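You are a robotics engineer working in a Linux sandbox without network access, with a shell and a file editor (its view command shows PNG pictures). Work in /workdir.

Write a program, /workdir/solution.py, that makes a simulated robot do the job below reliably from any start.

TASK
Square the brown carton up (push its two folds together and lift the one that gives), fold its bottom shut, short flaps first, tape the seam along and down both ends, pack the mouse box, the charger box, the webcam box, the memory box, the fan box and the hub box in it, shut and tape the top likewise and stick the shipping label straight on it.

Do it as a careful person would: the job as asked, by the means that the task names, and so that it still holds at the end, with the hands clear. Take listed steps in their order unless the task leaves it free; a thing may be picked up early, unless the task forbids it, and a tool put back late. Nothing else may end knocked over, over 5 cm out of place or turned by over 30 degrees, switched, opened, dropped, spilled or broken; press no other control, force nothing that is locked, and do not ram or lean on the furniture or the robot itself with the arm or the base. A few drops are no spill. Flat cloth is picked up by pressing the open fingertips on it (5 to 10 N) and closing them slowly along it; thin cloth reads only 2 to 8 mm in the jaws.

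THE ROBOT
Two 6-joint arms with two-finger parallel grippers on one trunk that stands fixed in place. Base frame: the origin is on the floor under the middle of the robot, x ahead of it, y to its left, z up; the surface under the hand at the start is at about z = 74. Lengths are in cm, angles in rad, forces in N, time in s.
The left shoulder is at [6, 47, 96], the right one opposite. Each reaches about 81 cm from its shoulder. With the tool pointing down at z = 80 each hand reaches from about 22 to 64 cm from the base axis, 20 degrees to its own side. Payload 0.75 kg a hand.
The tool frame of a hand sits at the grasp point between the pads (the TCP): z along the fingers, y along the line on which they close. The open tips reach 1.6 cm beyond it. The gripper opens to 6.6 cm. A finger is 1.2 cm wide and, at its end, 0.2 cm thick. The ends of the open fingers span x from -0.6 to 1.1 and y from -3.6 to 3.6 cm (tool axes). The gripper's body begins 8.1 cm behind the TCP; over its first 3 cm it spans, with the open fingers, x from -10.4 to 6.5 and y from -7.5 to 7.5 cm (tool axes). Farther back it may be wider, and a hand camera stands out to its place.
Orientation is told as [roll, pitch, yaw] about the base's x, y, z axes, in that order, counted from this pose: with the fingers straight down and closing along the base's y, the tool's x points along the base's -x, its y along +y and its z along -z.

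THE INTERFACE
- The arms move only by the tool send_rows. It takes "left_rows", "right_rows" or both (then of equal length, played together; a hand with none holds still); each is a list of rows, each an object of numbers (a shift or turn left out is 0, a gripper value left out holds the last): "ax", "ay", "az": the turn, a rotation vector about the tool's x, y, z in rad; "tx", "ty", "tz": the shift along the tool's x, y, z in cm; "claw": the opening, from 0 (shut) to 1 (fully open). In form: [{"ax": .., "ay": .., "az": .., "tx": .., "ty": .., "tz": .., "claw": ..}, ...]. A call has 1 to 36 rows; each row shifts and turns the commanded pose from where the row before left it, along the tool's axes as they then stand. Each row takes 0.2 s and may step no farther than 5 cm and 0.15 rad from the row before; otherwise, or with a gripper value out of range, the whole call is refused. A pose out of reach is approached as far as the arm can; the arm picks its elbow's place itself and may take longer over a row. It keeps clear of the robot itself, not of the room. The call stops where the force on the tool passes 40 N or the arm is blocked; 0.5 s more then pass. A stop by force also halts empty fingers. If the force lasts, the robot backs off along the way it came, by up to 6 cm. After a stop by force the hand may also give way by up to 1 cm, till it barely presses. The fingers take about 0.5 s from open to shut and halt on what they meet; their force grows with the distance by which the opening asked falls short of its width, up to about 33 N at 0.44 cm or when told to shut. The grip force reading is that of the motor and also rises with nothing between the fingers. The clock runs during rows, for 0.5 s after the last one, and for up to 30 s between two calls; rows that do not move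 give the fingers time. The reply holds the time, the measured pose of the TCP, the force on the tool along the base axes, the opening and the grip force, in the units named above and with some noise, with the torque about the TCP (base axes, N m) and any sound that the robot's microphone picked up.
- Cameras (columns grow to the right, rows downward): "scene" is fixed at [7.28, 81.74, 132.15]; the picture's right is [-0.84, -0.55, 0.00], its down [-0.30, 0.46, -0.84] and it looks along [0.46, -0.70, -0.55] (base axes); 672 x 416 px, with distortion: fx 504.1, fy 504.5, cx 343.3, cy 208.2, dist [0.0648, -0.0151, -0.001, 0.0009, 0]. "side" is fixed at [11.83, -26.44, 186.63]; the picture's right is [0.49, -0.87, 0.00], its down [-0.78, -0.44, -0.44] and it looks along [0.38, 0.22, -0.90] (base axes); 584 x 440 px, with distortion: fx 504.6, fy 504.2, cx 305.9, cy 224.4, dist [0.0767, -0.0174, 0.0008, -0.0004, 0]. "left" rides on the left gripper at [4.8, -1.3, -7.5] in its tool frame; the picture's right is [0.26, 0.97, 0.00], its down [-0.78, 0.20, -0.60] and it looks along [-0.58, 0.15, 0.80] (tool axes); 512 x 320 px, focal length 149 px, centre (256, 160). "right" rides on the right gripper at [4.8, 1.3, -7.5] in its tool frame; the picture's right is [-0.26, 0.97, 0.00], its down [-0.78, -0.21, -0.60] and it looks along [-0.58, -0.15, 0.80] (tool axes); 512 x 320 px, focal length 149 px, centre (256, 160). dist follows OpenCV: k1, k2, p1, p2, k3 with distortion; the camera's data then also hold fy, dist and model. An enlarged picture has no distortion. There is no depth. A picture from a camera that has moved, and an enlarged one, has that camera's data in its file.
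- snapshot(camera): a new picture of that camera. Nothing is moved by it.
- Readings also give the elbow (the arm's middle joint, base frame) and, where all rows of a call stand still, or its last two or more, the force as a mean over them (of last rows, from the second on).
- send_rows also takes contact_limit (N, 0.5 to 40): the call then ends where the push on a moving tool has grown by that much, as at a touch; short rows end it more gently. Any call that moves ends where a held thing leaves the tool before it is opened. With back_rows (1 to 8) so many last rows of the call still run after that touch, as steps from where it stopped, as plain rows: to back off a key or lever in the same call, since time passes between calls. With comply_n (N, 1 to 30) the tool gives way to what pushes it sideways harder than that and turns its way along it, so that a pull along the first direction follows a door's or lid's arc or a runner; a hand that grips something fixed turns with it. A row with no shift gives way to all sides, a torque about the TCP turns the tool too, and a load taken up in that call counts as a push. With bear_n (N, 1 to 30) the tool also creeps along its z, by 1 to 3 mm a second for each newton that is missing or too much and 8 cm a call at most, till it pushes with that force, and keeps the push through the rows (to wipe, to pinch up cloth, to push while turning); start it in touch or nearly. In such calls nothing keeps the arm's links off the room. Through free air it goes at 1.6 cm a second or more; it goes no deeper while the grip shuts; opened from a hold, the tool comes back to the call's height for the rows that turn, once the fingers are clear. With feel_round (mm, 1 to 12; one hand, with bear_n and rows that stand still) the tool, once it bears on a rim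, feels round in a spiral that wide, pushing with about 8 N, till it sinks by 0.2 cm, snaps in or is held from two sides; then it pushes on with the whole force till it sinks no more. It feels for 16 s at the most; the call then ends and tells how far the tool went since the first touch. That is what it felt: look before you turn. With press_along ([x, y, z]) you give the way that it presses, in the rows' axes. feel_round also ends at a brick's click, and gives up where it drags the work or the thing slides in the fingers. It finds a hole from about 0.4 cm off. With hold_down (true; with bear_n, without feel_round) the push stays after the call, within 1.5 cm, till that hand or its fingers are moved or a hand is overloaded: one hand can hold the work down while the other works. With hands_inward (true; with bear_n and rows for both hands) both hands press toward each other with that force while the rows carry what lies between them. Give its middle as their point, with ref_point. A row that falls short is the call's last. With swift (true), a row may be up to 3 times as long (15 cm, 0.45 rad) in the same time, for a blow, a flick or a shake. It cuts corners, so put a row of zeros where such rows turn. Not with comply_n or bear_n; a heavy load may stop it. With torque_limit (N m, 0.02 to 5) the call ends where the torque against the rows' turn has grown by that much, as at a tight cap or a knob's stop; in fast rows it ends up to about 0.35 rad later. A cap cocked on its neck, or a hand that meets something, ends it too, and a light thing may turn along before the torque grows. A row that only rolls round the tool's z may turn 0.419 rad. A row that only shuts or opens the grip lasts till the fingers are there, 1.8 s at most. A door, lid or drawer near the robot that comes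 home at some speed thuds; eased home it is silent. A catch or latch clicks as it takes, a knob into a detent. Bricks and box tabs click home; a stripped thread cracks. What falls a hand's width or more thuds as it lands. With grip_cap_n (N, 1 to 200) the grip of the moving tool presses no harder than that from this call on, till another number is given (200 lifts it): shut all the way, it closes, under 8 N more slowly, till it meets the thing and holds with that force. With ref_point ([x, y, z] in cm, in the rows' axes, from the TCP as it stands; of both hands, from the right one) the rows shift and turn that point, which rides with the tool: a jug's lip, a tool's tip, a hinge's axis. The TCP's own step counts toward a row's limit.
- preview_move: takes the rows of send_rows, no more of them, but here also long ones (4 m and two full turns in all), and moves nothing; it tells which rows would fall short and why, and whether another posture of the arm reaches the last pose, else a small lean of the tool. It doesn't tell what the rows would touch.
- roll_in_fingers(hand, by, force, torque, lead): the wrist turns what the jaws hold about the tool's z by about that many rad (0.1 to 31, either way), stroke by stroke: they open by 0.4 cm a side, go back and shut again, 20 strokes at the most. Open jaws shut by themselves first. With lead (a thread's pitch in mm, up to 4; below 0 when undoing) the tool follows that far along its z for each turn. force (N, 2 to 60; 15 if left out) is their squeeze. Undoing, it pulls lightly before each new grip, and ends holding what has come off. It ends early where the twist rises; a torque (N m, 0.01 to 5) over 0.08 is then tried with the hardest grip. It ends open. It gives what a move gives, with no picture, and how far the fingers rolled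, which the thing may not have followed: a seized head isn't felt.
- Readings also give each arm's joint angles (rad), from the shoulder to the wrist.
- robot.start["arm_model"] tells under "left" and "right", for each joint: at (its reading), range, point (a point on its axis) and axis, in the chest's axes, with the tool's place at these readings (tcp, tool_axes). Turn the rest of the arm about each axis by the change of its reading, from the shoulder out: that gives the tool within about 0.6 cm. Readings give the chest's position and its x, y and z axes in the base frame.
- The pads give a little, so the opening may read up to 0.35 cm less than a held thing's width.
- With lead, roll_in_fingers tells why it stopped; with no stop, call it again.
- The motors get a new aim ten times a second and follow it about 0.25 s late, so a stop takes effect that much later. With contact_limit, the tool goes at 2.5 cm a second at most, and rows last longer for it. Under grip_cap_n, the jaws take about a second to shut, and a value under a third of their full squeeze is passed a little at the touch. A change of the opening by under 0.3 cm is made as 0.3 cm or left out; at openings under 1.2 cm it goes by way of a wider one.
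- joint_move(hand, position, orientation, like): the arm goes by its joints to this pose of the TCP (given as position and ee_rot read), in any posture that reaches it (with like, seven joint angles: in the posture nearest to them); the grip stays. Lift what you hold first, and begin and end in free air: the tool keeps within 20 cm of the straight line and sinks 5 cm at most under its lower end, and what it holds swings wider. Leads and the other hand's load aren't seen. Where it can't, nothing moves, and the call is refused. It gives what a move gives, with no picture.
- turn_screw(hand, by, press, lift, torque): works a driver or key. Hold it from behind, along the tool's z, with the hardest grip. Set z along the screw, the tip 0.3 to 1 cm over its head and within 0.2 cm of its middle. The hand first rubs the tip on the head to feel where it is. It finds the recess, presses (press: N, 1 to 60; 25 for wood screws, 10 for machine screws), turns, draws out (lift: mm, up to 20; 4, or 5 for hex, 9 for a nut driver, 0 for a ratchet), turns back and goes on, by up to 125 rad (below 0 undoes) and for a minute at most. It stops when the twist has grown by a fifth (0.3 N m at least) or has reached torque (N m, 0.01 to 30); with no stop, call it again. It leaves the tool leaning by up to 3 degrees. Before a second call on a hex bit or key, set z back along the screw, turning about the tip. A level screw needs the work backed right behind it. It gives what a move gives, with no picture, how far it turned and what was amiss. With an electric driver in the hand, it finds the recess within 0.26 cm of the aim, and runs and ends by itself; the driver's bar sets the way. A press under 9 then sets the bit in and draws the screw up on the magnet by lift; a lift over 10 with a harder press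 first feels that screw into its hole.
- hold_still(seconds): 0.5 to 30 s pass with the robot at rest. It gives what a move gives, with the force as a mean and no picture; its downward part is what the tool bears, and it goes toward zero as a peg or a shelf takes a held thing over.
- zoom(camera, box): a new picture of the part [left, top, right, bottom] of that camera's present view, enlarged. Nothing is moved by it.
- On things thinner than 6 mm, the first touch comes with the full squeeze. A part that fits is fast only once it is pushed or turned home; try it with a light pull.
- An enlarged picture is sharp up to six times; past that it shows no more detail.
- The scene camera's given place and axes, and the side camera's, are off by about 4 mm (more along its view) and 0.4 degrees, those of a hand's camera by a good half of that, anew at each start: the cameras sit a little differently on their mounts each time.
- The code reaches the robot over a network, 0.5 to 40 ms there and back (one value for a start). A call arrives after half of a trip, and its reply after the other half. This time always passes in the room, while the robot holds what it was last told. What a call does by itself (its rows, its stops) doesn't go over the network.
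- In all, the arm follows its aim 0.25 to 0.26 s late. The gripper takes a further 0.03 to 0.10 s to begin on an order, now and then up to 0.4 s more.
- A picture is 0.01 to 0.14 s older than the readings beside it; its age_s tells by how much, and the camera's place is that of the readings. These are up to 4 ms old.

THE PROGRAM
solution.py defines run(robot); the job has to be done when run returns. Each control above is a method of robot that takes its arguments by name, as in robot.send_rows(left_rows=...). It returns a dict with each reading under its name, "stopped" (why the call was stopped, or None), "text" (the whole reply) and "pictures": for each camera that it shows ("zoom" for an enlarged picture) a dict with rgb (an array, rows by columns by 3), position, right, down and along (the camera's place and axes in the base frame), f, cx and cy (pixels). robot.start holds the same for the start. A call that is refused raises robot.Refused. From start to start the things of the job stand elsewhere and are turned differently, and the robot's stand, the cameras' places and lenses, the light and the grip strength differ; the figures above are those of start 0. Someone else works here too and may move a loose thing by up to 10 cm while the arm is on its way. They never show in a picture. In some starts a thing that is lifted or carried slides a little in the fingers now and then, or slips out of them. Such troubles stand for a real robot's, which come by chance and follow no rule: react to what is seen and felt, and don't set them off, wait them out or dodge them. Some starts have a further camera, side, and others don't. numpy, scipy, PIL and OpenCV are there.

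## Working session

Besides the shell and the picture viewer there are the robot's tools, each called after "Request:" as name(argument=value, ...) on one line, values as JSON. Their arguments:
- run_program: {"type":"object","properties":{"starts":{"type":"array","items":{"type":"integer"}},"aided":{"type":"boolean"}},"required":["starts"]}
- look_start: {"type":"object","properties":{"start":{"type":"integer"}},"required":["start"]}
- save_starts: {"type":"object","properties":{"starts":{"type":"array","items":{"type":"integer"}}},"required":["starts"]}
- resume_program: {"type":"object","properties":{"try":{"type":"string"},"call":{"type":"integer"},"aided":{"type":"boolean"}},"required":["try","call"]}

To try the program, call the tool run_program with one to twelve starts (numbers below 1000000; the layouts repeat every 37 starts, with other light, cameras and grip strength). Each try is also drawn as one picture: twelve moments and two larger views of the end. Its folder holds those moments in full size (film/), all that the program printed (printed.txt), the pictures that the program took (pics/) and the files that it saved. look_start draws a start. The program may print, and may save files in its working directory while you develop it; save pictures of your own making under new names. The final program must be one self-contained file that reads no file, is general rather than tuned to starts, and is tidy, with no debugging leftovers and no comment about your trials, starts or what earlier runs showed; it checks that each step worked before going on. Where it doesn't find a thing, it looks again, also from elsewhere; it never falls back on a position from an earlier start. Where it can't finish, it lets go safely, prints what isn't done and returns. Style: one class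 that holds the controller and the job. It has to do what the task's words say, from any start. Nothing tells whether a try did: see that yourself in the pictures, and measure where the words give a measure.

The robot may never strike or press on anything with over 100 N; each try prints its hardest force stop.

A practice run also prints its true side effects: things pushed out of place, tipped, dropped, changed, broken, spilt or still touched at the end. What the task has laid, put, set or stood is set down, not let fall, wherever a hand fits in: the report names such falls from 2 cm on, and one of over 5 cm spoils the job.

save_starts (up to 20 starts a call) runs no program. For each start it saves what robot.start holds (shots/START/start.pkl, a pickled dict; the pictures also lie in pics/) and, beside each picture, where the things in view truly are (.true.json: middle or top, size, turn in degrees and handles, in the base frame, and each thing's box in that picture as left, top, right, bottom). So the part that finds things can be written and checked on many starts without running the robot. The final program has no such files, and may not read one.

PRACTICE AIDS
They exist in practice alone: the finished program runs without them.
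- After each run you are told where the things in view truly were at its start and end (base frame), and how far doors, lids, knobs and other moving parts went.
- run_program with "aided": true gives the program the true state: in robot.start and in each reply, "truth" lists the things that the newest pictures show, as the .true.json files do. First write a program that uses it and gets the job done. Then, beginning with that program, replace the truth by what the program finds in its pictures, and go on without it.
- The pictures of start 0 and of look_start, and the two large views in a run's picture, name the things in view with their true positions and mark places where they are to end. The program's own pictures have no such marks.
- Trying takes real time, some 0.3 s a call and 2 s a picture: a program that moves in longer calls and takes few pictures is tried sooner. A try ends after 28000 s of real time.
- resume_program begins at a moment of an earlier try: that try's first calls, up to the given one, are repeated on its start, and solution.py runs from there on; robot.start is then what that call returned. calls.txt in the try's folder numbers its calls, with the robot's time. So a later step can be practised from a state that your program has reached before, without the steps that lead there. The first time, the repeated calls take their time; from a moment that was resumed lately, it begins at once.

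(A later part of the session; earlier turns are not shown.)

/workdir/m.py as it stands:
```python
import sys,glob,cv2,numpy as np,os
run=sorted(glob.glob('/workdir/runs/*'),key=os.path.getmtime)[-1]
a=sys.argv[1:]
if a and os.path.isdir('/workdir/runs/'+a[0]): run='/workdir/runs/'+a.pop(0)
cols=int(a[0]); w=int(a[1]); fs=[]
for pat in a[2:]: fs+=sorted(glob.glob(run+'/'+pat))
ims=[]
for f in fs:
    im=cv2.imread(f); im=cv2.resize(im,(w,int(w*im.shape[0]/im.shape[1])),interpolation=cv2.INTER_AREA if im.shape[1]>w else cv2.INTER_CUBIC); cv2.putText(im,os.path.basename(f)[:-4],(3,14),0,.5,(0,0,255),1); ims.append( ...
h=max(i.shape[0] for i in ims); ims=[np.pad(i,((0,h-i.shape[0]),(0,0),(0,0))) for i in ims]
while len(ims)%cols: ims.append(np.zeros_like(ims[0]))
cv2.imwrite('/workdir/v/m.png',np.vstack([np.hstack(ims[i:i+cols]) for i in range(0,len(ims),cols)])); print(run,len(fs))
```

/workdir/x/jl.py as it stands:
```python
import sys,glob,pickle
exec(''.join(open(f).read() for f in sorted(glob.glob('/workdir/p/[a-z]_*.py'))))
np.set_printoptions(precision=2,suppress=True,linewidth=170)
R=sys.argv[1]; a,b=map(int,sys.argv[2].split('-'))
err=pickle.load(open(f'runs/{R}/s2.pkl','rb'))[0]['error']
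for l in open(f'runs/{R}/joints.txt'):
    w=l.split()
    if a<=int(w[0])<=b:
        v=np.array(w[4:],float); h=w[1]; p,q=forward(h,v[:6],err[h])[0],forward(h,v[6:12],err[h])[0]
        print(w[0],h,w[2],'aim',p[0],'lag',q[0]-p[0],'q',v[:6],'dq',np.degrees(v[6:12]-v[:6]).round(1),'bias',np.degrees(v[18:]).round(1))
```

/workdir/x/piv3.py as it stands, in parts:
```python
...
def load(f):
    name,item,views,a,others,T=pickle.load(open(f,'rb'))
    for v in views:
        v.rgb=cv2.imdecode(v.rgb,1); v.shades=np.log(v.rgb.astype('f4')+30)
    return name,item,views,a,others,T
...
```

Request:
run_program(starts=[300,301,302,303,304,305,306,307,308,309,310,311], aided=true)

```text
start 300: the program ran to its end; ended at 350 s after 251 calls; force stops 0; side effects: none; picture: runs/113_start300/film.png
truly, at the start (base frame, cm): mouse box middle [33.2, 18.3, 75.9], turned -71.0 degrees; brown carton inside top [40.0, 1.3, 82.3], turned -91.0 degrees; charger box middle [42.4, 34.0, 75.7], turned -69.0 degrees; webcam box middle [63.4, 16.1, 76.3], turned -46.0 degrees; memory box middle [45.3, 21.3, 75.0], turned 156.0 degrees; fan box middle [65.4, -11.1, 75.2], turned 79.0 degrees; hub box middle [55.2, 27.7, 75.2], turned -3.0 degrees; shipping label middle [64.2, -56.7, 81.5], turned -97.0 degrees; brown carton back bottom flap middle [35.2, -14.6, 75.1], turned to 0.0 degrees (shut 90.0, open 0.0); brown carton right bottom flap middle [35.5, -17.6, 74.5], turned to -0.0 degrees (shut 90.0, open 0.0); brown carton front bottom flap middle [35.3, 1.4, 74.2], turned to 0.0 degrees (shut 90.0, open 0.0); brown carton back wall middle [44.3, -14.7, 75.1], turned to 178.0 degrees (shut 90.0, open 0.0); brown carton left bottom flap middle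 [35.8, 4.4, 74.8], turned to 0.0 degrees (shut 90.0, open 0.0); brown carton right wall middle [44.3, -17.8, 74.5], turned to 2.0 degrees (shut 90.0, open 0.0); brown carton left wall middle [44.5, 4.3, 74.8], turned to 2.0 degrees (shut 90.0, open 0.0); brown carton back top flap middle [53.4, -14.8, 75.1], turned to 0.0 degrees (shut 90.0, open 0.0)
truly, at the end (base frame, cm): brown carton middle [44.5, 1.3, 74.2], turned -91.0 degrees; mouse box middle [57.3, 32.8, 75.9], turned -90.0 degrees; brown carton inside top [40.0, 1.3, 82.3], turned -91.0 degrees; charger box middle [42.4, 34.0, 75.7], turned -69.0 degrees; webcam box middle [72.7, 15.5, 76.3], turned -45.0 degrees; memory box middle [58.5, 42.0, 75.0], turned 150.0 degrees; fan box middle [65.4, -11.1, 75.2], turned 79.0 degrees; hub box middle [49.6, 43.3, 75.2], turned 59.0 degrees; shipping label middle [64.2, -56.7, 81.5], turned -97.0 degrees; red tape gun middle [42.6, -42.5, 76.9], turned -3.0 degrees
truly, parts that move: brown carton back bottom flap turns from 90 (shut) to 0 (open) degrees: 0 at the start, 0 to 0 on the way, 0 at the end; brown carton right bottom flap turns from 90 (shut) to 0 (open) degrees: -0 at the start, -0 to -0 on the way, -0 at the end; brown carton front bottom flap turns from 90 (shut) to 0 (open) degrees: 0 at the start, 0 to 0 on the way, 0 at the end; brown carton back wall turns from 90 (shut) to 0 (open) degrees: 178 at the start, 178 to 178 on the way, 178 at the end; brown carton left bottom flap turns from 90 (shut) to 0 (open) degrees: 0 at the start, 0 to 0 on the way, 0 at the end; brown carton right wall turns from 90 (shut) to 0 (open) degrees: 2 at the start, 2 to 2 on the way, 2 at the end; brown carton left wall turns from 90 (shut) to 0 (open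) degrees: 2 at the start, 2 to 2 on the way, 2 at the end; brown carton back top flap turns from 90 (shut) to 0 (open) degrees: 0 at the start, 0 to 0 on the way, 0 at the end
Trouble: the webcam box is not in the fingers
Trouble: the webcam box is not in the fingers
Trouble: the webcam box is not in the fingers
Trouble: the webcam box is not in the fingers
Trouble: the webcam box is not in the fingers
Trouble: a pose is out of reach
Not done: make room; square the carton up; stand it up; fold the short bottom flaps; shut and tape the bottom; turn the carton over; spread its long flaps; pack the hub box; pack the fan box; pack the memory box; pack the webcam box; pack the mouse box; pack the charger box; fold the short top flaps; push the carton to the tape gun; shut and tape the top; peel the label off; lay it on the carton; press it down; take the hands away

start 301: the program ran to its end; ended at 1243 s after 854 calls; force stops 0; side effects: none; picture: runs/113_start301/film.png
truly, at the start (base frame, cm): brown carton middle [41.7, -3.6, 74.2], turned -82.0 degrees; mouse box middle [34.0, 18.5, 75.9], turned 46.0 degrees; brown carton inside top [37.3, -4.2, 82.3], turned -82.0 degrees; charger box middle [35.3, 33.2, 75.7], turned -143.0 degrees; webcam box middle [60.9, 9.8, 76.3], turned 8.0 degrees; memory box middle [54.3, 34.9, 75.0], turned -154.0 degrees; fan box middle [51.9, 13.5, 75.2], turned -48.0 degrees; hub box middle [69.4, 30.0, 75.2], turned 24.0 degrees; shipping label middle [48.9, -55.9, 81.5], turned -86.0 degrees; brown carton left bottom flap middle [32.6, -1.8, 74.8], turned to 0.0 degrees (shut 90.0, open 0.0); brown carton front bottom flap middle [32.7, -4.9, 74.2], turned to 0.0 degrees (shut 90.0, open 0.0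); brown carton back bottom flap middle [34.9, -20.7, 75.1], turned to 0.0 degrees (shut 90.0, open 0.0); brown carton left wall middle [41.3, -0.6, 74.8], turned to 2.0 degrees (shut 90.0, open 0.0); brown carton back wall middle [43.9, -19.4, 75.1], turned to 178.0 degrees (shut 90.0, open 0.0); brown carton left top flap middle [49.9, 0.6, 74.8], turned to 0.0 degrees (shut 90.0, open 0.0); brown carton front top flap middle [50.7, -2.3, 74.2], turned to 0.0 degrees (shut 90.0, open 0.0)
truly, at the end (base frame, cm): brown carton middle [36.6, -13.2, 79.2], turned 179.0 degrees; mouse box middle [36.8, -8.1, 76.2], turned 178.0 degrees; brown carton inside top [36.8, -5.0, 74.8], turned 179.0 degrees; charger box middle [36.8, -7.9, 79.8], turned -2.0 degrees; webcam box middle [37.4, 0.3, 77.0], turned -94.0 degrees; memory box middle [30.8, -6.2, 75.7], turned 0.0 degrees; fan box middle [43.9, -9.5, 75.9], turned 179.0 degrees; hub box middle [42.9, -1.8, 75.9], turned 176.0 degrees; shipping label middle [37.4, -8.8, 84.5], turned -89.0 degrees; label feeder middle [51.5, -55.8, 77.7], turned -86.0 degrees; red tape gun middle [49.9, -40.1, 76.9], turned 5.0 degrees
truly, parts that move: brown carton left bottom flap turns from 90 (shut) to 0 (open) degrees: 0 at the start, 0 to 143 on the way, 89.7 at the end; brown carton front bottom flap turns from 90 (shut) to 0 (open) degrees: 0 at the start, -0.5 to 90.3 on the way, 90 at the end; brown carton back bottom flap turns from 90 (shut) to 0 (open) degrees: 0 at the start, -3.2 to 90.3 on the way, 90 at the end; brown carton left wall turns from 90 (shut) to 0 (open) degrees: 2 at the start, 2 to 98.9 on the way, 91.3 at the end; brown carton back wall turns from 90 (shut) to 0 (open) degrees: 178 at the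 start, 45 to 178 on the way, 88.7 at the end; brown carton left top flap turns from 90 (shut) to 0 (open) degrees: 0 at the start, 0 to 146.1 on the way, 89.9 at the end; brown carton front top flap turns from 90 (shut) to 0 (open) degrees: 0 at the start, -148.4 to 90.3 on the way, 90.2 at the end; brown carton back top flap turns from 90 (shut) to 0 (open) degrees: 0 at the start, -152.6 to 90.3 on the way, 90.2 at the end

start 302: the program ran to its end; ended at 1236 s after 829 calls; force stops 0; side effects: none; picture: runs/113_start302/film.png
truly, at the start (base frame, cm): brown carton middle [43.0, 13.0, 74.2], turned -90.0 degrees; mouse box middle [49.8, 50.6, 75.9], turned -77.0 degrees; brown carton inside top [38.5, 13.0, 82.3], turned -90.0 degrees; charger box middle [32.5, 31.7, 75.7], turned 103.0 degrees; webcam box middle [48.8, 29.0, 76.3], turned 131.0 degrees; memory box middle [64.0, 42.2, 75.0], turned 107.0 degrees; fan box middle [36.4, 49.2, 75.2], turned 29.0 degrees; hub box middle [64.3, 8.3, 75.2], turned -172.0 degrees; shipping label middle [53.5, -37.5, 81.5], turned -90.0 degrees; brown carton back bottom flap middle [33.9, -3.0, 75.1], turned to 0.0 degrees (shut 90.0, open 0.0); brown carton back wall middle [43.0, -3.0, 75.1], turned to 178.0 degrees (shut 90.0, open 0.0); brown carton front bottom flap middle [33.9, 13.0, 74.2], turned to 0.0 degrees (shut 90.0, open 0.0); brown carton left bottom flap middle [34.3, 16.0, 74.8], turned to 0.0 degrees (shut 90.0, open 0.0); brown carton left wall middle [43.0, 16.0, 74.8], turned to 2.0 degrees (shut 90.0, open 0.0); brown carton back top flap middle [52.1, -3.0, 75.1], turned to 0.0 degrees (shut 90.0, open 0.0); brown carton front top flap middle [52.1, 13.0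, 74.2], turned to 0.0 degrees (shut 90.0, open 0.0)
truly, at the end (base frame, cm): brown carton middle [37.1, -12.6, 79.2], turned 179.0 degrees; mouse box middle [37.4, -7.4, 76.2], turned -3.0 degrees; brown carton inside top [37.3, -4.4, 74.8], turned 179.0 degrees; charger box middle [37.4, -7.0, 79.8], turned 178.0 degrees; webcam box middle [37.7, 0.9, 77.0], turned -94.0 degrees; memory box middle [30.8, -5.7, 75.7], turned 178.0 degrees; fan box middle [45.0, -7.7, 75.9], turned 179.0 degrees; hub box middle [43.4, -0.5, 75.9], turned -5.0 degrees; shipping label middle [37.7, -8.5, 84.7], turned -91.0 degrees; label feeder middle [56.1, -37.5, 77.7], turned -90.0 degrees
truly, parts that move: brown carton back bottom flap turns from 90 (shut) to 0 (open) degrees: 0 at the start, -2.6 to 90.3 on the way, 90 at the end; brown carton back wall turns from 90 (shut) to 0 (open) degrees: 178 at the start, 45 to 178 on the way, 88.5 at the end; brown carton front bottom flap turns from 90 (shut) to 0 (open) degrees: 0 at the start, -0.9 to 90.3 on the way, 90 at the end; brown carton left bottom flap turns from 90 (shut) to 0 (open) degrees: 0 at the start, 0 to 142.3 on the way, 89.7 at the end; brown carton left wall turns from 90 (shut) to 0 (open) degrees: 2 at the start, 2 to 98.1 on the way, 91.5 at the end; brown carton back top flap turns from 90 (shut) to 0 (open) degrees: 0 at the start, -149.5 to 90.3 on the way, 88.1 at the end; brown carton front top flap turns from 90 (shut) to 0 (open) degrees: 0 at the start, -153.1 to 90.3 on the way, 87.9 at the end; brown carton left top flap turns from 90 (shut) to 0 (open) degrees: 0 at the start, 0 to 145.7 on the way, 89.6 at the end

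start 303: the program ran to its end; ended at 1211 s after 820 calls; force stops 0; side effects: none; picture: runs/113_start303/film.png
truly, at the start (base frame, cm): brown carton middle [38.3, 10.3, 74.2], turned -70.0 degrees; mouse box middle [47.6, 34.5, 75.9], turned -76.0 degrees; brown carton inside top [34.1, 8.8, 82.3], turned -70.0 degrees; charger box middle [32.4, 45.8, 75.7], turned 35.0 degrees; webcam box middle [61.7, 29.9, 76.3], turned -133.0 degrees; memory box middle [44.0, 44.7, 75.0], turned -122.0 degrees; fan box middle [53.6, 48.5, 75.2], turned -87.0 degrees; hub box middle [60.6, 19.7, 75.2], turned -98.0 degrees; shipping label middle [61.9, -39.9, 81.5], turned -82.0 degrees; brown carton back bottom flap middle [35.1, -7.8, 75.1], turned to 0.0 degrees (shut 90.0, open 0.0); brown carton front bottom flap middle [29.7, 7.3, 74.2], turned to 0.0 degrees (shut 90.0, open 0.0); brown carton left bottom flap middle [29.1, 10.2, 74.8], turned to 0.0 degrees (shut 90.0, open 0.0); brown carton right bottom flap middle [36.4, -10.5, 74.5], turned to -0.0 degrees (shut 90.0, open 0.0); brown carton back wall middle [43.7, -4.7, 75.1], turned to 178.0 degrees (shut 90.0, open 0.0); brown carton left wall middle [37.3, 13.2, 74.8], turned to 2.0 degrees (shut 90.0, open 0.0); brown carton right wall middle [44.7, -7.6, 74.5], turned to 2.0 degrees (shut 90.0, open 0.0)
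truly, at the end (base frame, cm): brown carton middle [36.9, -13.1, 79.2], turned 178.0 degrees; mouse box middle [37.4, -8.1, 76.2], turned -3.0 degrees; brown carton inside top [37.2, -4.9, 74.8], turned 178.0 degrees; charger box middle [37.4, -7.8, 79.8], turned 177.0 degrees; webcam box middle [38.2, 0.3, 77.0], turned 84.0 degrees; memory box middle [31.2, -5.8, 75.7], turned -5.0 degrees; fan box middle [44.3, -9.2, 75.9], turned -94.0 degrees; hub box middle [43.5, -2.1, 75.9], turned -5.0 degrees; shipping label middle [37.5, -8.8, 84.5], turned -93.0 degrees; red tape gun middle [41.2, -31.4, 76.9], turned 1.0 degrees
truly, parts that move: brown carton back bottom flap turns from 90 (shut) to 0 (open) degrees: 0 at the start, -3.1 to 90.3 on the way, 90 at the end; brown carton front bottom flap turns from 90 (shut) to 0 (open) degrees: 0 at the start, -0.8 to 90.3 on the way, 90 at the end; brown carton left bottom flap turns from 90 (shut) to 0 (open) degrees: 0 at the start, 0 to 142 on the way, 89.7 at the end; brown carton right bottom flap turns from 90 (shut) to 0 (open) degrees: -0 at the start, -0 to 141.3 on the way, 89.7 at the end; brown carton back wall turns from 90 (shut) to 0 (open) degrees: 178 at the start, 45 to 178 on the way, 88.3 at the end; brown carton left wall turns from 90 (shut) to 0 (open) degrees: 2 at the start, 2 to 99.9 on the way, 91.7 at the end; brown carton right wall turns from 90 (shut) to 0 (open) degrees: 2 at the start, 2 to 135 on the way, 91.7 at the end; brown carton left top flap turns from 90 (shut) to 0 (open) degrees: 0 at the start, 0 to 145.3 on the way, 89.9 at the end

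start 304: the program ran to its end; ended at 1192 s after 817 calls; force stops 0; side effects: none; picture: runs/113_start304/film.png
truly, at the start (base frame, cm): brown carton middle [43.0, 8.0, 74.2], turned -90.0 degrees; mouse box middle [33.2, 27.2, 75.9], turned 12.0 degrees; brown carton inside top [38.5, 8.0, 82.3], turned -90.0 degrees; charger box middle [30.3, 40.2, 75.7], turned 48.0 degrees; webcam box middle [51.0, 28.0, 76.3], turned -36.0 degrees; memory box middle [66.5, 32.8, 75.0], turned 133.0 degrees; fan box middle [45.7, 41.0, 75.2], turned 129.0 degrees; hub box middle [63.4, 43.7, 75.2], turned 66.0 degrees; shipping label middle [53.5, -42.5, 81.5], turned -90.0 degrees; brown carton back bottom flap middle [33.9, -8.0, 75.1], turned to 0.0 degrees (shut 90.0, open 0.0); brown carton left bottom flap middle [34.3, 11.0, 74.8], turned to 0.0 degrees (shut 90.0, open 0.0); brown carton front bottom flap middle [33.9, 8.0, 74.2], turned to 0.0 degrees (shut 90.0, open 0.0); brown carton right bottom flap middle [34.3, -11.0, 74.5], turned to -0.0 degrees (shut 90.0, open 0.0); brown carton left wall middle [43.0, 11.0, 74.8], turned to 2.0 degrees (shut 90.0, open 0.0); brown carton back wall middle [43.0, -8.0, 75.1], turned to 178.0 degrees (shut 90.0, open 0.0); brown carton right wall middle [43.0, -11.0, 74.5], turned to 2.0 degrees (shut 90.0, open 0.0)
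truly, at the end (base frame, cm): brown carton middle [37.7, -13.6, 79.2], turned -180.0 degrees; mouse box middle [37.4, -8.5, 76.2], turned -180.0 degrees; brown carton inside top [37.6, -5.4, 74.8], turned -180.0 degrees; charger box middle [37.6, -7.9, 79.8], turned -180.0 degrees; webcam box middle [38.1, 0.0, 77.0], turned 88.0 degrees; memory box middle [31.2, -7.0, 75.7], turned -179.0 degrees; fan box middle [44.4, -9.5, 75.9], turned -92.0 degrees; hub box middle [43.7, -2.1, 75.9], turned -179.0 degrees; shipping label middle [38.1, -9.5, 84.5], turned -89.0 degrees; label feeder middle [56.1, -42.5, 77.7], turned -90.0 degrees; red tape gun middle [45.1, -27.7, 76.9], turned 0.0 degrees
truly, parts that move: brown carton back bottom flap turns from 90 (shut) to 0 (open) degrees: 0 at the start, -2.8 to 90.3 on the way, 90 at the end; brown carton left bottom flap turns from 90 (shut) to 0 (open) degrees: 0 at the start, 0 to 142.7 on the way, 89.7 at the end; brown carton front bottom flap turns from 90 (shut) to 0 (open) degrees: 0 at the start, -0.8 to 90.3 on the way, 90 at the end; brown carton right bottom flap turns from 90 (shut) to 0 (open) degrees: -0 at the start, -0 to 141.5 on the way, 89.7 at the end; brown carton left wall turns from 90 (shut) to 0 (open) degrees: 2 at the start, 2 to 98 on the way, 90.4 at the end; brown carton back wall turns from 90 (shut) to 0 (open) degrees: 178 at the start, 45 to 178 on the way, 89.6 at the end; brown carton right wall turns from 90 (shut) to 0 (open) degrees: 2 at the start, 2 to 135 on the way, 90.4 at the end; brown carton left top flap turns from 90 (shut) to 0 (open) degrees: 0 at the start, 0 to 144.8 on the way, 89.9 at the end

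start 305: the program ran to its end; ended at 1236 s after 847 calls; force stops 0; side effects: none; picture: runs/113_start305/film.png
truly, at the start (base frame, cm): brown carton middle [41.0, 15.2, 74.2], turned -82.0 degrees; mouse box middle [39.3, 37.2, 75.9], turned 123.0 degrees; brown carton inside top [36.5, 14.7, 82.3], turned -82.0 degrees; charger box middle [37.7, 55.3, 75.7], turned -169.0 degrees; webcam box middle [62.6, 10.3, 76.3], turned -96.0 degrees; memory box middle [67.7, 36.6, 75.0], turned -47.0 degrees; fan box middle [51.8, 38.1, 75.2], turned -90.0 degrees; hub box middle [54.6, 57.9, 75.2], turned 49.0 degrees; shipping label middle [47.3, -32.7, 81.5], turned -85.0 degrees; brown carton back bottom flap middle [34.0, -1.8, 75.1], turned to 0.0 degrees (shut 90.0, open 0.0); brown carton right bottom flap middle [34.8, -4.7, 74.5], turned to -0.0 degrees (shut 90.0, open 0.0); brown carton back wall middle [43.1, -0.6, 75.1], turned to 178.0 degrees (shut 90.0, open 0.0); brown carton front bottom flap middle [31.9, 14.0, 74.2], turned to 0.0 degrees (shut 90.0, open 0.0); brown carton left bottom flap middle [31.9, 17.1, 74.8], turned to 0.0 degrees (shut 90.0, open 0.0); brown carton left wall middle [40.6, 18.2, 74.8], turned to 2.0 degrees (shut 90.0, open 0.0); brown carton back top flap middle [52.1, 0.6, 75.1], turned to 0.0 degrees (shut 90.0, open 0.0)
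truly, at the end (base frame, cm): brown carton middle [38.0, -10.3, 79.2], turned 179.0 degrees; mouse box middle [38.4, -5.3, 76.2], turned 179.0 degrees; charger box middle [38.3, -5.1, 79.8], turned -2.0 degrees; webcam box middle [39.0, 3.2, 77.0], turned 87.0 degrees; memory box middle [32.2, -3.3, 75.7], turned -3.0 degrees; fan box middle [45.3, -6.6, 75.9], turned 0.0 degrees; hub box middle [44.3, 0.9, 75.9], turned 177.0 degrees; shipping label middle [38.4, -6.1, 84.7], turned -91.0 degrees; label feeder middle [50.0, -32.5, 77.7], turned -84.0 degrees
truly, parts that move: brown carton back bottom flap turns from 90 (shut) to 0 (open) degrees: 0 at the start, -3.1 to 90.3 on the way, 90 at the end; brown carton right bottom flap turns from 90 (shut) to 0 (open) degrees: -0 at the start, -0 to 141.8 on the way, 89.7 at the end; brown carton back wall turns from 90 (shut) to 0 (open) degrees: 178 at the start, 45 to 178 on the way, 88.4 at the end; brown carton front bottom flap turns from 90 (shut) to 0 (open) degrees: 0 at the start, -1.8 to 90.3 on the way, 90 at the end; brown carton left bottom flap turns from 90 (shut) to 0 (open) degrees: 0 at the start, 0 to 144 on the way, 89.7 at the end; brown carton left wall turns from 90 (shut) to 0 (open) degrees: 2 at the start, 2 to 96.6 on the way, 91.6 at the end; brown carton back top flap turns from 90 (shut) to 0 (open) degrees: 0 at the start, -151.4 to 90.3 on the way, 87.6 at the end; brown carton left top flap turns from 90 (shut) to 0 (open) degrees: 0 at the start, 0 to 146.1 on the way, 89.6 at the end

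start 306: the program ran to its end; ended at 1198 s after 829 calls; force stops 0; side effects: none; picture: runs/113_start306/film.png
truly, at the start (base frame, cm): brown carton middle [41.1, 10.6, 74.2], turned -91.0 degrees; mouse box middle [70.8, 46.6, 75.9], turned 119.0 degrees; brown carton inside top [36.6, 10.7, 82.3], turned -91.0 degrees; charger box middle [42.2, 31.9, 75.7], turned 55.0 degrees; webcam box middle [52.8, 47.9, 76.3], turned -32.0 degrees; memory box middle [36.9, 43.9, 75.0], turned -102.0 degrees; fan box middle [61.3, 27.3, 75.2], turned -67.0 degrees; hub box middle [70.7, 33.9, 75.2], turned 109.0 degrees; shipping label middle [62.4, -37.4, 81.5], turned -89.0 degrees; brown carton back bottom flap middle [31.7, -5.3, 75.1], turned to 0.0 degrees (shut 90.0, open 0.0); brown carton right bottom flap middle [32.1, -8.3, 74.5], turned to -0.0 degrees (shut 90.0, open 0.0); brown carton back wall middle [40.9, -5.4, 75.1], turned to 178.0 degrees (shut 90.0, open 0.0); brown carton right wall middle [40.8, -8.4, 74.5], turned to 2.0 degrees (shut 90.0, open 0.0); brown carton front bottom flap middle [31.9, 10.7, 74.2], turned to 0.0 degrees (shut 90.0, open 0.0); brown carton left bottom flap middle [32.4, 13.7, 74.8], turned to 0.0 degrees (shut 90.0, open 0.0); brown carton back top flap middle [50.0, -5.5, 75.1], turned to 0.0 degrees (shut 90.0, open 0.0)
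truly, at the end (base frame, cm): brown carton middle [37.5, -11.9, 79.2], turned 179.0 degrees; mouse box middle [37.7, -6.6, 76.2], turned 178.0 degrees; brown carton inside top [37.7, -3.7, 74.8], turned 179.0 degrees; charger box middle [37.9, -6.1, 79.8], turned 178.0 degrees; webcam box middle [38.6, 1.6, 77.0], turned 86.0 degrees; memory box middle [31.6, -5.2, 75.7], turned 180.0 degrees; fan box middle [44.8, -7.6, 75.9], turned -1.0 degrees; hub box middle [44.0, -0.6, 75.9], turned 176.0 degrees; shipping label middle [38.0, -7.7, 84.5], turned -92.0 degrees
truly, parts that move: brown carton back bottom flap turns from 90 (shut) to 0 (open) degrees: 0 at the start, -3.3 to 90.3 on the way, 90 at the end; brown carton right bottom flap turns from 90 (shut) to 0 (open) degrees: -0 at the start, -0 to 140.8 on the way, 89.7 at the end; brown carton back wall turns from 90 (shut) to 0 (open) degrees: 178 at the start, 45 to 178 on the way, 88.2 at the end; brown carton right wall turns from 90 (shut) to 0 (open) degrees: 2 at the start, 2 to 135 on the way, 91.8 at the end; brown carton front bottom flap turns from 90 (shut) to 0 (open) degrees: 0 at the start, -1.3 to 90.3 on the way, 90 at the end; brown carton left bottom flap turns from 90 (shut) to 0 (open) degrees: 0 at the start, 0 to 143.3 on the way, 89.7 at the end; brown carton back top flap turns from 90 (shut) to 0 (open) degrees: 0 at the start, -149.9 to 90.3 on the way, 90 at the end; brown carton left top flap turns from 90 (shut) to 0 (open) degrees: 0 at the start, 0 to 145.2 on the way, 89.7 at the end

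start 307: the program ran to its end; ended at 1261 s after 861 calls; force stops 0; side effects: none; picture: runs/113_start307/film.png
truly, at the start (base frame, cm): brown carton middle [43.0, 13.0, 74.2], turned -90.0 degrees; mouse box middle [31.7, 37.5, 75.9], turned -166.0 degrees; brown carton inside top [38.5, 13.0, 82.3], turned -90.0 degrees; charger box middle [34.0, 50.0, 75.7], turned -77.0 degrees; webcam box middle [46.8, 29.4, 76.3], turned -106.0 degrees; memory box middle [62.6, 34.1, 75.0], turned -77.0 degrees; fan box middle [65.3, 11.9, 75.2], turned 164.0 degrees; hub box middle [56.7, 46.6, 75.2], turned -32.0 degrees; shipping label middle [53.5, -37.5, 81.5], turned -90.0 degrees; brown carton back bottom flap middle [33.9, -3.0, 75.1], turned to 0.0 degrees (shut 90.0, open 0.0); brown carton front bottom flap middle [33.9, 13.0, 74.2], turned to 0.0 degrees (shut 90.0, open 0.0); brown carton left bottom flap middle [34.3, 16.0, 74.8], turned to 0.0 degrees (shut 90.0, open 0.0); brown carton back wall middle [43.0, -3.0, 75.1], turned to 178.0 degrees (shut 90.0, open 0.0); brown carton left wall middle [43.0, 16.0, 74.8], turned to 2.0 degrees (shut 90.0, open 0.0); brown carton back top flap middle [52.1, -3.0, 75.1], turned to 0.0 degrees (shut 90.0, open 0.0); brown carton front top flap middle [52.1, 13.0, 74.2], turned to 0.0 degrees (shut 90.0, open 0.0)
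truly, at the end (base frame, cm): brown carton middle [36.5, -12.8, 79.2], turned 179.0 degrees; mouse box middle [36.7, -7.7, 76.2], turned -2.0 degrees; charger box middle [36.7, -6.8, 79.8], turned -2.0 degrees; webcam box middle [37.2, 0.7, 77.0], turned 87.0 degrees; memory box middle [30.5, -6.0, 75.7], turned -3.0 degrees; fan box middle [43.6, -8.3, 75.9], turned 89.0 degrees; hub box middle [42.7, -1.1, 75.9], turned 0.0 degrees; shipping label middle [37.1, -8.6, 84.5], turned -91.0 degrees; label feeder middle [56.1, -37.5, 77.7], turned -90.0 degrees
truly, parts that move: brown carton back bottom flap turns from 90 (shut) to 0 (open) degrees: 0 at the start, -7.8 to 90.3 on the way, 90 at the end; brown carton front bottom flap turns from 90 (shut) to 0 (open) degrees: 0 at the start, -1 to 90.3 on the way, 90 at the end; brown carton left bottom flap turns from 90 (shut) to 0 (open) degrees: 0 at the start, 0 to 141.1 on the way, 89.7 at the end; brown carton back wall turns from 90 (shut) to 0 (open) degrees: 178 at the start, 45 to 178 on the way, 88.1 at the end; brown carton left wall turns from 90 (shut) to 0 (open) degrees: 2 at the start, 2 to 92.7 on the way, 91.9 at the end; brown carton back top flap turns from 90 (shut) to 0 (open) degrees: 0 at the start, -151.7 to 90.3 on the way, 90.2 at the end; brown carton front top flap turns from 90 (shut) to 0 (open) degrees: 0 at the start, -150.8 to 90.3 on the way, 90.2 at the end; brown carton left top flap turns from 90 (shut) to 0 (open) degrees: 0 at the start, 0 to 146.1 on the way, 89.9 at the end
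Trouble: a pose is out of reach

start 308: the program ran to its end; ended at 1257 s after 861 calls; force stops 0; side effects: none; picture: runs/113_start308/film.png
truly, at the start (base frame, cm): brown carton middle [42.7, 14.2, 74.2], turned -79.0 degrees; mouse box middle [45.2, 34.8, 75.9], turned -5.0 degrees; brown carton inside top [38.3, 13.4, 82.3], turned -79.0 degrees; charger box middle [36.9, 39.5, 75.7], turned 168.0 degrees; webcam box middle [60.9, 27.0, 76.3], turned 173.0 degrees; memory box middle [56.4, 44.4, 75.0], turned 91.0 degrees; fan box middle [64.3, 8.5, 75.2], turned 72.0 degrees; hub box middle [50.3, 56.2, 75.2], turned 157.0 degrees; shipping label middle [57.4, -37.8, 81.5], turned -97.0 degrees; brown carton back bottom flap middle [36.8, -3.2, 75.1], turned to 0.0 degrees (shut 90.0, open 0.0); brown carton right bottom flap middle [37.8, -6.1, 74.5], turned to -0.0 degrees (shut 90.0, open 0.0); brown carton front bottom flap middle [33.7, 12.5, 74.2], turned to 0.0 degrees (shut 90.0, open 0.0); brown carton back wall middle [45.8, -1.5, 75.1], turned to 178.0 degrees (shut 90.0, open 0.0); brown carton left bottom flap middle [33.6, 15.5, 74.8], turned to 0.0 degrees (shut 90.0, open 0.0); brown carton right wall middle [46.3, -4.4, 74.5], turned to 2.0 degrees (shut 90.0, open 0.0); brown carton left wall middle [42.1, 17.2, 74.8], turned to 2.0 degrees (shut 90.0, open 0.0)
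truly, at the end (base frame, cm): brown carton middle [37.3, -12.1, 79.2], turned 179.0 degrees; mouse box middle [37.3, -7.1, 76.2], turned 179.0 degrees; brown carton inside top [37.4, -4.0, 74.8], turned 179.0 degrees; charger box middle [37.4, -6.5, 79.8], turned 178.0 degrees; webcam box middle [38.0, 1.3, 77.0], turned 87.0 degrees; memory box middle [31.2, -5.3, 75.7], turned -3.0 degrees; fan box middle [44.1, -8.1, 75.9], turned 177.0 degrees; hub box middle [43.7, -0.8, 75.9], turned 177.0 degrees; shipping label middle [37.9, -8.1, 84.5], turned -90.0 degrees
truly, parts that move: brown carton back bottom flap turns from 90 (shut) to 0 (open) degrees: 0 at the start, -2.7 to 90.3 on the way, 90 at the end; brown carton right bottom flap turns from 90 (shut) to 0 (open) degrees: -0 at the start, -0 to 142.4 on the way, 89.7 at the end; brown carton front bottom flap turns from 90 (shut) to 0 (open) degrees: 0 at the start, -0.6 to 90.3 on the way, 90 at the end; brown carton back wall turns from 90 (shut) to 0 (open) degrees: 178 at the start, 45 to 178 on the way, 88.9 at the end; brown carton left bottom flap turns from 90 (shut) to 0 (open) degrees: 0 at the start, -0.1 to 143.1 on the way, 89.7 at the end; brown carton right wall turns from 90 (shut) to 0 (open) degrees: 2 at the start, 2 to 135 on the way, 91.1 at the end; brown carton left wall turns from 90 (shut) to 0 (open) degrees: 2 at the start, 2 to 100.2 on the way, 91.1 at the end; brown carton left top flap turns from 90 (shut) to 0 (open) degrees: 0 at the start, 0 to 146.1 on the way, 90 at the end

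start 309: the program ran to its end; ended at 1246 s after 857 calls; force stops 0; side effects: none; picture: runs/113_start309/film.png
truly, at the start (base frame, cm): mouse box middle [36.3, 51.5, 75.9], turned 82.0 degrees; brown carton inside top [38.5, 13.0, 82.3], turned -90.0 degrees; charger box middle [33.3, 34.2, 75.7], turned -180.0 degrees; webcam box middle [63.3, 13.4, 76.3], turned 50.0 degrees; memory box middle [54.4, 48.2, 75.0], turned 23.0 degrees; fan box middle [57.9, 30.4, 75.2], turned -148.0 degrees; hub box middle [66.3, 43.0, 75.2], turned 111.0 degrees; shipping label middle [53.5, -37.5, 81.5], turned -90.0 degrees; brown carton back bottom flap middle [33.9, -3.0, 75.1], turned to 0.0 degrees (shut 90.0, open 0.0); brown carton right bottom flap middle [34.3, -6.0, 74.5], turned to -0.0 degrees (shut 90.0, open 0.0); brown carton back wall middle [43.0, -3.0, 75.1], turned to 178.0 degrees (shut 90.0, open 0.0); brown carton front bottom flap middle [33.9, 13.0, 74.2], turned to 0.0 degrees (shut 90.0, open 0.0); brown carton right wall middle [43.0, -6.0, 74.5], turned to 2.0 degrees (shut 90.0, open 0.0); brown carton left bottom flap middle [34.3, 16.0, 74.8], turned to 0.0 degrees (shut 90.0, open 0.0); brown carton left wall middle [43.0, 16.0, 74.8], turned to 2.0 degrees (shut 90.0, open 0.0); brown carton back top flap middle [52.1, -3.0, 75.1], turned to 0.0 degrees (shut 90.0, open 0.0)
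truly, at the end (base frame, cm): brown carton middle [37.3, -13.3, 79.2], turned 180.0 degrees; mouse box middle [37.6, -7.9, 76.2], turned 179.0 degrees; brown carton inside top [37.4, -5.1, 74.8], turned 180.0 degrees; charger box middle [37.6, -7.5, 79.8], turned -1.0 degrees; webcam box middle [37.9, 0.1, 77.0], turned -93.0 degrees; memory box middle [31.1, -6.5, 75.7], turned 178.0 degrees; fan box middle [44.3, -9.0, 75.9], turned 176.0 degrees; hub box middle [43.2, -1.8, 75.9], turned 179.0 degrees; shipping label middle [37.9, -9.4, 84.5], turned -90.0 degrees; label feeder middle [56.1, -37.5, 77.7], turned -90.0 degrees
truly, parts that move: brown carton back bottom flap turns from 90 (shut) to 0 (open) degrees: 0 at the start, -3.1 to 90.3 on the way, 90 at the end; brown carton right bottom flap turns from 90 (shut) to 0 (open) degrees: -0 at the start, -0 to 141.8 on the way, 89.7 at the end; brown carton back wall turns from 90 (shut) to 0 (open) degrees: 178 at the start, 45 to 178 on the way, 89 at the end; brown carton front bottom flap turns from 90 (shut) to 0 (open) degrees: 0 at the start, -1.1 to 90.3 on the way, 90 at the end; brown carton right wall turns from 90 (shut) to 0 (open) degrees: 2 at the start, 2 to 135 on the way, 91.1 at the end; brown carton left bottom flap turns from 90 (shut) to 0 (open) degrees: 0 at the start, -0.3 to 142.8 on the way, 89.7 at the end; brown carton left wall turns from 90 (shut) to 0 (open) degrees: 2 at the start, 2 to 97.6 on the way, 91.1 at the end; brown carton back top flap turns from 90 (shut) to 0 (open) degrees: 0 at the start, -150.3 to 90.3 on the way, 90.1 at the end

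start 310: the program ran to its end; ended at 1355 s after 922 calls; force stops 0; side effects: none; picture: runs/113_start310/film.png
truly, at the start (base frame, cm): brown carton middle [47.0, 4.5, 74.2], turned -83.0 degrees; mouse box middle [38.3, 47.8, 75.9], turned 64.0 degrees; brown carton inside top [42.6, 4.0, 82.3], turned -83.0 degrees; charger box middle [60.6, 35.9, 75.7], turned -113.0 degrees; webcam box middle [57.0, 26.3, 76.3], turned -121.0 degrees; memory box middle [46.4, 36.6, 75.0], turned 88.0 degrees; fan box middle [43.7, 20.8, 75.2], turned -85.0 degrees; hub box middle [35.7, 27.0, 75.2], turned -25.0 degrees; shipping label middle [59.3, -50.2, 81.5], turned -117.0 degrees; brown carton back bottom flap middle [39.8, -12.5, 75.1], turned to 0.0 degrees (shut 90.0, open 0.0); brown carton front bottom flap middle [37.9, 3.4, 74.2], turned to 0.0 degrees (shut 90.0, open 0.0); brown carton left bottom flap middle [38.0, 6.5, 74.8], turned to 0.0 degrees (shut 90.0, open 0.0); brown carton back wall middle [48.8, -11.4, 75.1], turned to 178.0 degrees (shut 90.0, open 0.0); brown carton left wall middle [46.7, 7.5, 74.8], turned to 2.0 degrees (shut 90.0, open 0.0); brown carton back top flap middle [57.9, -10.4, 75.1], turned to 0.0 degrees (shut 90.0, open 0.0); brown carton front top flap middle [56.1, 5.5, 74.2], turned to 0.0 degrees (shut 90.0, open 0.0)
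truly, at the end (base frame, cm): brown carton middle [37.0, -13.6, 79.2], turned 178.0 degrees; mouse box middle [37.2, -8.5, 76.2], turned 177.0 degrees; brown carton inside top [37.3, -5.4, 74.8], turned 178.0 degrees; charger box middle [37.3, -7.9, 79.8], turned -2.0 degrees; webcam box middle [38.0, -0.1, 77.0], turned 86.0 degrees; memory box middle [30.9, -6.7, 75.7], turned 177.0 degrees; fan box middle [44.0, -9.6, 75.9], turned -3.0 degrees; hub box middle [43.5, -2.3, 75.9], turned -4.0 degrees; shipping label middle [37.5, -9.6, 84.5], turned -91.0 degrees; red tape gun middle [36.9, -37.6, 76.9], turned 11.0 degrees; label feeder middle [61.6, -51.4, 77.7], turned -117.0 degrees
truly, parts that move: brown carton back bottom flap turns from 90 (shut) to 0 (open) degrees: 0 at the start, -3.4 to 90.3 on the way, 90 at the end; brown carton front bottom flap turns from 90 (shut) to 0 (open) degrees: 0 at the start, -1.4 to 90.3 on the way, 90 at the end; brown carton left bottom flap turns from 90 (shut) to 0 (open) degrees: 0 at the start, 0 to 142.5 on the way, 89.7 at the end; brown carton back wall turns from 90 (shut) to 0 (open) degrees: 178 at the start, 45 to 178 on the way, 89.1 at the end; brown carton left wall turns from 90 (shut) to 0 (open) degrees: 2 at the start, 2 to 98.6 on the way, 90.9 at the end; brown carton back top flap turns from 90 (shut) to 0 (open) degrees: 0 at the start, -151.8 to 90.3 on the way, 90.2 at the end; brown carton front top flap turns from 90 (shut) to 0 (open) degrees: 0 at the start, -151.5 to 90.3 on the way, 90.2 at the end; brown carton left top flap turns from 90 (shut) to 0 (open) degrees: 0 at the start, 0 to 144.6 on the way, 89.9 at the end
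Trouble: the arm stopped short (stopped in row 5 (right hand): the held thing left the tool; the commanded pose is now the measured one)
Trouble: the arm stopped short (stopped in row 15 (right hand): the held thing left the tool; the commanded pose is now the measured one)

start 311: the program ran to its end; ended at 1251 s after 863 calls; force stops 0; side effects: none; picture: runs/113_start311/film.png
truly, at the start (base frame, cm): mouse box middle [32.5, 26.8, 75.9], turned 0.0 degrees; brown carton inside top [41.9, 5.9, 82.3], turned -119.0 degrees; charger box middle [49.2, 41.5, 75.7], turned 121.0 degrees; webcam box middle [62.8, 17.0, 76.3], turned -119.0 degrees; memory box middle [62.8, 28.3, 75.0], turned -22.0 degrees; fan box middle [52.7, 23.8, 75.2], turned 63.0 degrees; hub box middle [72.4, 21.7, 75.2], turned -163.0 degrees; shipping label middle [55.5, -49.7, 81.5], turned -103.0 degrees; brown carton back bottom flap middle [30.1, -5.8, 75.1], turned to 0.0 degrees (shut 90.0, open 0.0); brown carton back wall middle [38.1, -10.2, 75.1], turned to 178.0 degrees (shut 90.0, open 0.0); brown carton right bottom flap middle [29.0, -8.7, 74.5], turned to -0.0 degrees (shut 90.0, open 0.0); brown carton right wall middle [36.6, -12.9, 74.5], turned to 2.0 degrees (shut 90.0, open 0.0); brown carton back top flap middle [46.1, -14.6, 75.1], turned to 0.0 degrees (shut 90.0, open 0.0); brown carton front bottom flap middle [37.8, 8.2, 74.2], turned to 0.0 degrees (shut 90.0, open 0.0); brown carton right top flap middle [44.3, -17.1, 74.5], turned to -0.0 degrees (shut 90.0, open 0.0); brown carton left bottom flap middle [39.6, 10.6, 74.8], turned to 0.0 degrees (shut 90.0, open 0.0)
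truly, at the end (base frame, cm): brown carton middle [36.9, -13.4, 79.2], turned 178.0 degrees; mouse box middle [37.0, -8.3, 76.2], turned 179.0 degrees; brown carton inside top [37.1, -5.2, 74.8], turned 178.0 degrees; charger box middle [37.3, -7.8, 79.8], turned 179.0 degrees; webcam box middle [37.7, 0.1, 77.0], turned 85.0 degrees; memory box middle [30.7, -6.6, 75.7], turned -2.0 degrees; fan box middle [44.2, -9.7, 75.9], turned 177.0 degrees; hub box middle [43.5, -2.1, 75.9], turned -5.0 degrees; shipping label middle [37.4, -9.5, 84.5], turned -92.0 degrees; label feeder middle [58.0, -50.3, 77.7], turned -103.0 degrees; red tape gun middle [46.8, -28.5, 76.9], turned 3.0 degrees
truly, parts that move: brown carton back bottom flap turns from 90 (shut) to 0 (open) degrees: 0 at the start, -3 to 90.3 on the way, 90 at the end; brown carton back wall turns from 90 (shut) to 0 (open) degrees: 178 at the start, 45 to 178 on the way, 89.1 at the end; brown carton right bottom flap turns from 90 (shut) to 0 (open) degrees: -0 at the start, -0 to 141.5 on the way, 89.7 at the end; brown carton right wall turns from 90 (shut) to 0 (open) degrees: 2 at the start, 2 to 135 on the way, 90.9 at the end; brown carton back top flap turns from 90 (shut) to 0 (open) degrees: 0 at the start, -151.5 to 90.3 on the way, 90.2 at the end; brown carton front bottom flap turns from 90 (shut) to 0 (open) degrees: 0 at the start, -1.1 to 90.3 on the way, 90 at the end; brown carton right top flap turns from 90 (shut) to 0 (open) degrees: -0 at the start, -0 to 144.3 on the way, 89.9 at the end; brown carton left bottom flap turns from 90 (shut) to 0 (open) degrees: 0 at the start, -0.1 to 141.9 on the way, 89.7 at the end
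```

```bash
cd /workdir; grep -E "webcam" runs/113_start300/log.txt | cut -c1-160; grep -E "ERROR|STOPPED" runs/113_start310/log.txt runs/113_start307/log.txt | sed -E 's/stopped in row.*one//' | cut -c1-260; ls runs/113_start300/*webcam*
```

```text
   60 spot webcam webcam [62.77 16.14 76.3 ] yaw 43.9 q0.79 c0.62 moved 11.9 | err [-0.63  0.04  0.  ] -0.1 tilt 0 | locate:1332 survey:1345
   138 spot webcam webcam [62.63 16.18 76.3 ] yaw 45.1 q0.81 c0.73 moved 0.2 | err [-0.77  0.08  0.  ] 1.1 tilt 0 | hover:1271 close_in:1279 take_box:1445
   142 spot webcam webcam [62.69 16.07 76.3 ] yaw 43.5 q0.79 c0.69 moved 0.1 | err [-0.71 -0.03  0.  ] -0.5 tilt 0 | close_in:1282 take_box:1445 move_box:1517
ERROR 1 144 RuntimeError('the webcam box is not in the fingers') ['make_room:1526', 'move_box:1517', 'take_box:1455']
   158 spot webcam webcam [62.62 16.3  76.3 ] yaw 44.1 q0.80 c0.74 moved 0.2 | err [-0.68  0.1   0.  ] 0.1 tilt 0 | hover:1271 close_in:1279 take_box:1445
   162 spot webcam webcam [62.62 16.23 76.3 ] yaw 43.4 q0.78 c0.70 moved 0.1 | err [-0.68  0.03  0.  ] -0.6 tilt 0 | close_in:1282 take_box:1445 move_box:1517
ERROR 1 164 RuntimeError('the webcam box is not in the fingers') ['make_room:1526', 'move_box:1517', 'take_box:1455']
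   178 spot webcam webcam [62.51 16.42 76.3 ] yaw 44.2 q0.81 c0.72 moved 0.2 | err [-0.69  0.12  0.  ] 0.2 tilt 0 | hover:1271 close_in:1279 take_box:1445
   185 spot webcam webcam [62.49 16.4  76.3 ] yaw 44.7 q0.80 c0.69 moved 0.0 | err [-0.71  0.1   0.  ] 0.7 tilt 0 | close_in:1282 take_box:1445 move_box:1517
ERROR 1 187 RuntimeError('the webcam box is not in the fingers') ['make_room:1526', 'move_box:1517', 'take_box:1455']
   201 spot webcam webcam [62.52 16.43 76.3 ] yaw 44.1 q0.80 c0.73 moved 0.0 | err [-0.68  0.13  0.  ] 0.1 tilt 0 | hover:1271 close_in:1279 take_box:1445
   205 spot webcam webcam [62.46 16.3  76.3 ] yaw 44.6 q0.78 c0.68 moved 0.1 | err [-0.74 -0.    0.  ] 0.6 tilt 0 | close_in:1282 take_box:1445 move_box:1517
ERROR 1 207 RuntimeError('the webcam box is not in the fingers') ['make_room:1526', 'move_box:1517', 'take_box:1455']
   221 spot webcam webcam [62.73 16.77 76.3 ] yaw 44.1 q0.80 c0.71 moved 0.5 | err [-0.47  0.37  0.  ] 0.1 tilt 0 | hover:1271 close_in:1279 take_box:1445
   225 spot webcam webcam [62.74 16.8  76.3 ] yaw 44.0 q0.82 c0.68 moved 0.0 | err [-0.46  0.4   0.  ] 0.0 tilt 0 | close_in:1282 take_box:1445 move_box:1517
ERROR 1 227 RuntimeError('the webcam box is not in the fingers') ['make_room:1526', 'move_box:1517', 'take_box:1455']
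   241 spot webcam webcam [66.04 14.96 76.3 ] yaw 44.4 q0.77 c0.42 moved 3.8 | err [-2.26 -1.04  0.  ] 0.4 tilt 0 | hover:1271 close_in:1279 take_box:1445
runs/113_start310/log.txt:  STOPPED 276 
runs/113_start310/log.txt:ERROR 5 276 RuntimeError('the arm stopped short ()') ['tape_seam:2042', 'take_gun:1939', 'move_gun:1942', 'move:1062', 'heed:958']
runs/113_start310/log.txt:  STOPPED 748 
runs/113_start310/log.txt:ERROR 16 748 RuntimeError('the arm stopped short ()') ['tape_seam:2042', 'take_gun:1939', 'move_gun:1942', 'move:1062', 'heed:958']
runs/113_start307/log.txt:ERROR 1 74 RuntimeError('a pose is out of reach') ['make_room:1526', 'move_box:1517', 'take_box:1445', 'close_in:1279', 'hover:1270', 'approach:1157']
runs/113_start300/f0138_webcam.jpg
runs/113_start300/f0142_webcam.jpg
runs/113_start300/f0158_webcam.jpg
runs/113_start300/f0162_webcam.jpg
runs/113_start300/f0178_webcam.jpg
runs/113_start300/f0185_webcam.jpg
runs/113_start300/f0201_webcam.jpg
runs/113_start300/f0205_webcam.jpg
runs/113_start300/f0221_webcam.jpg
runs/113_start300/f0225_webcam.jpg
runs/113_start300/f0241_webcam.jpg
```

```bash
cd /workdir; python3 m.py 113_start300 1 1400 f0138_webcam.jpg f0142_webcam.jpg f0241_webcam.jpg; python3 x/jl.py 113_start300 139-146 | cut -c1-120;  grep -h "spot webcam" runs/113_start30[1-9]/log.txt | grep close_in:1282 | cut -c1-110; python3 - <<'E'
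import json,glob
for f in sorted(glob.glob('/workdir/shots/4/**/*true.json',recursive=True))[:1]:
    for t in json.load(open(f)):
        if 'box' in t['name']: print({k:t[k] for k in t if k in('name','size','yaw','centre')})
E
```

```text
/workdir/runs/113_start300 3
   122 spot webcam webcam [61.19  9.93 76.3 ] yaw -81.8 q1.00 c0.69 moved 0.0 | err [0.29 0.13 0.  ] 0.2 tilt 
   569 spot webcam webcam [38.91 52.46 76.3 ] yaw 0.3 q0.99 c0.68 moved 0.0 | err [0.21 0.16 0.  ] 0.3 tilt 0 
   68 spot webcam webcam [48.64 29.17 76.3 ] yaw 41.3 q1.00 c0.74 moved 0.0 | err [-0.16  0.17  0.  ] 0.3 tilt
   536 spot webcam webcam [54.96 61.57 76.3 ] yaw 120.1 q0.99 c0.86 moved 0.0 | err [-0.24  0.17  0.  ] 0.1 ti
   68 spot webcam webcam [61.78 30.22 76.3 ] yaw -42.9 q0.99 c0.80 moved 0.0 | err [0.08 0.32 0.  ] 0.1 tilt 0
   514 spot webcam webcam [40.09 53.97 76.3 ] yaw 30.5 q0.99 c0.63 moved 0.0 | err [0.09 0.37 0.  ] -0.5 tilt 
   68 spot webcam webcam [51.05 27.8  76.3 ] yaw 53.8 q0.99 c0.77 moved 0.0 | err [ 0.05 -0.2   0.  ] -0.2 til
   517 spot webcam webcam [59.61 52.66 76.3 ] yaw 90.2 q1.00 c0.58 moved 0.0 | err [ 0.11 -0.24  0.  ] -0.8 ti
   120 spot webcam webcam [62.15 10.8  76.3 ] yaw -5.8 q0.87 c0.73 moved 0.2 | err [-0.45  0.5   0.  ] 0.2 til
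   559 spot webcam webcam [47.58 52.7  76.3 ] yaw 60.4 q0.87 c0.34 moved 0.1 | err [-0.52  0.5   0.  ] -0.6 ti
   536 spot webcam webcam [52.19 48.05 76.3 ] yaw 57.6 q1.00 c0.40 moved 0.0 | err [-0.61  0.15  0.  ] -0.4 ti
   93 spot webcam webcam [46.84 29.46 76.3 ] yaw -16.4 q1.00 c0.76 moved 0.0 | err [0.04 0.06 0.  ] -0.4 tilt 
   573 spot webcam webcam [38.36 60.11 76.3 ] yaw 30.8 q0.96 c0.80 moved 0.0 | err [-0.14  0.01  0.  ] 0.8 til
   128 spot webcam webcam [61.52 26.73 76.3 ] yaw -97.0 q1.00 c0.75 moved 0.0 | err [ 0.62 -0.27  0.  ] -0.0 t
   564 spot webcam webcam [35.54 64.68 76.3 ] yaw 120.1 q1.00 c0.77 moved 0.0 | err [ 0.74 -0.12  0.  ] -0.9 t
   143 spot webcam webcam [63.53 13.59 76.3 ] yaw -39.8 q0.91 c0.68 moved 0.0 | err [0.23 0.19 0.  ] 0.2 tilt 
   561 spot webcam webcam [45.76 66.   76.3 ] yaw 0.3 q0.80 c0.52 moved 0.4 | err [-0.14  0.    0.  ] -0.7 tilTraceback (most recent call last):
  File "/workdir/x/jl.py", line 5, in <module>
    err=pickle.load(open(f'runs/{R}/s2.pkl','rb'))[0]['error']
                    ~~~~^^^^^^^^^^^^^^^^^^^^^^^^^
FileNotFoundError: [Errno 2] No such file or directory: 'runs/113_start300/s2.pkl'
Traceback (most recent call last):
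  File "<stdin>", line 4, in <module>
TypeError: string indices must be integers, not 'str'
```

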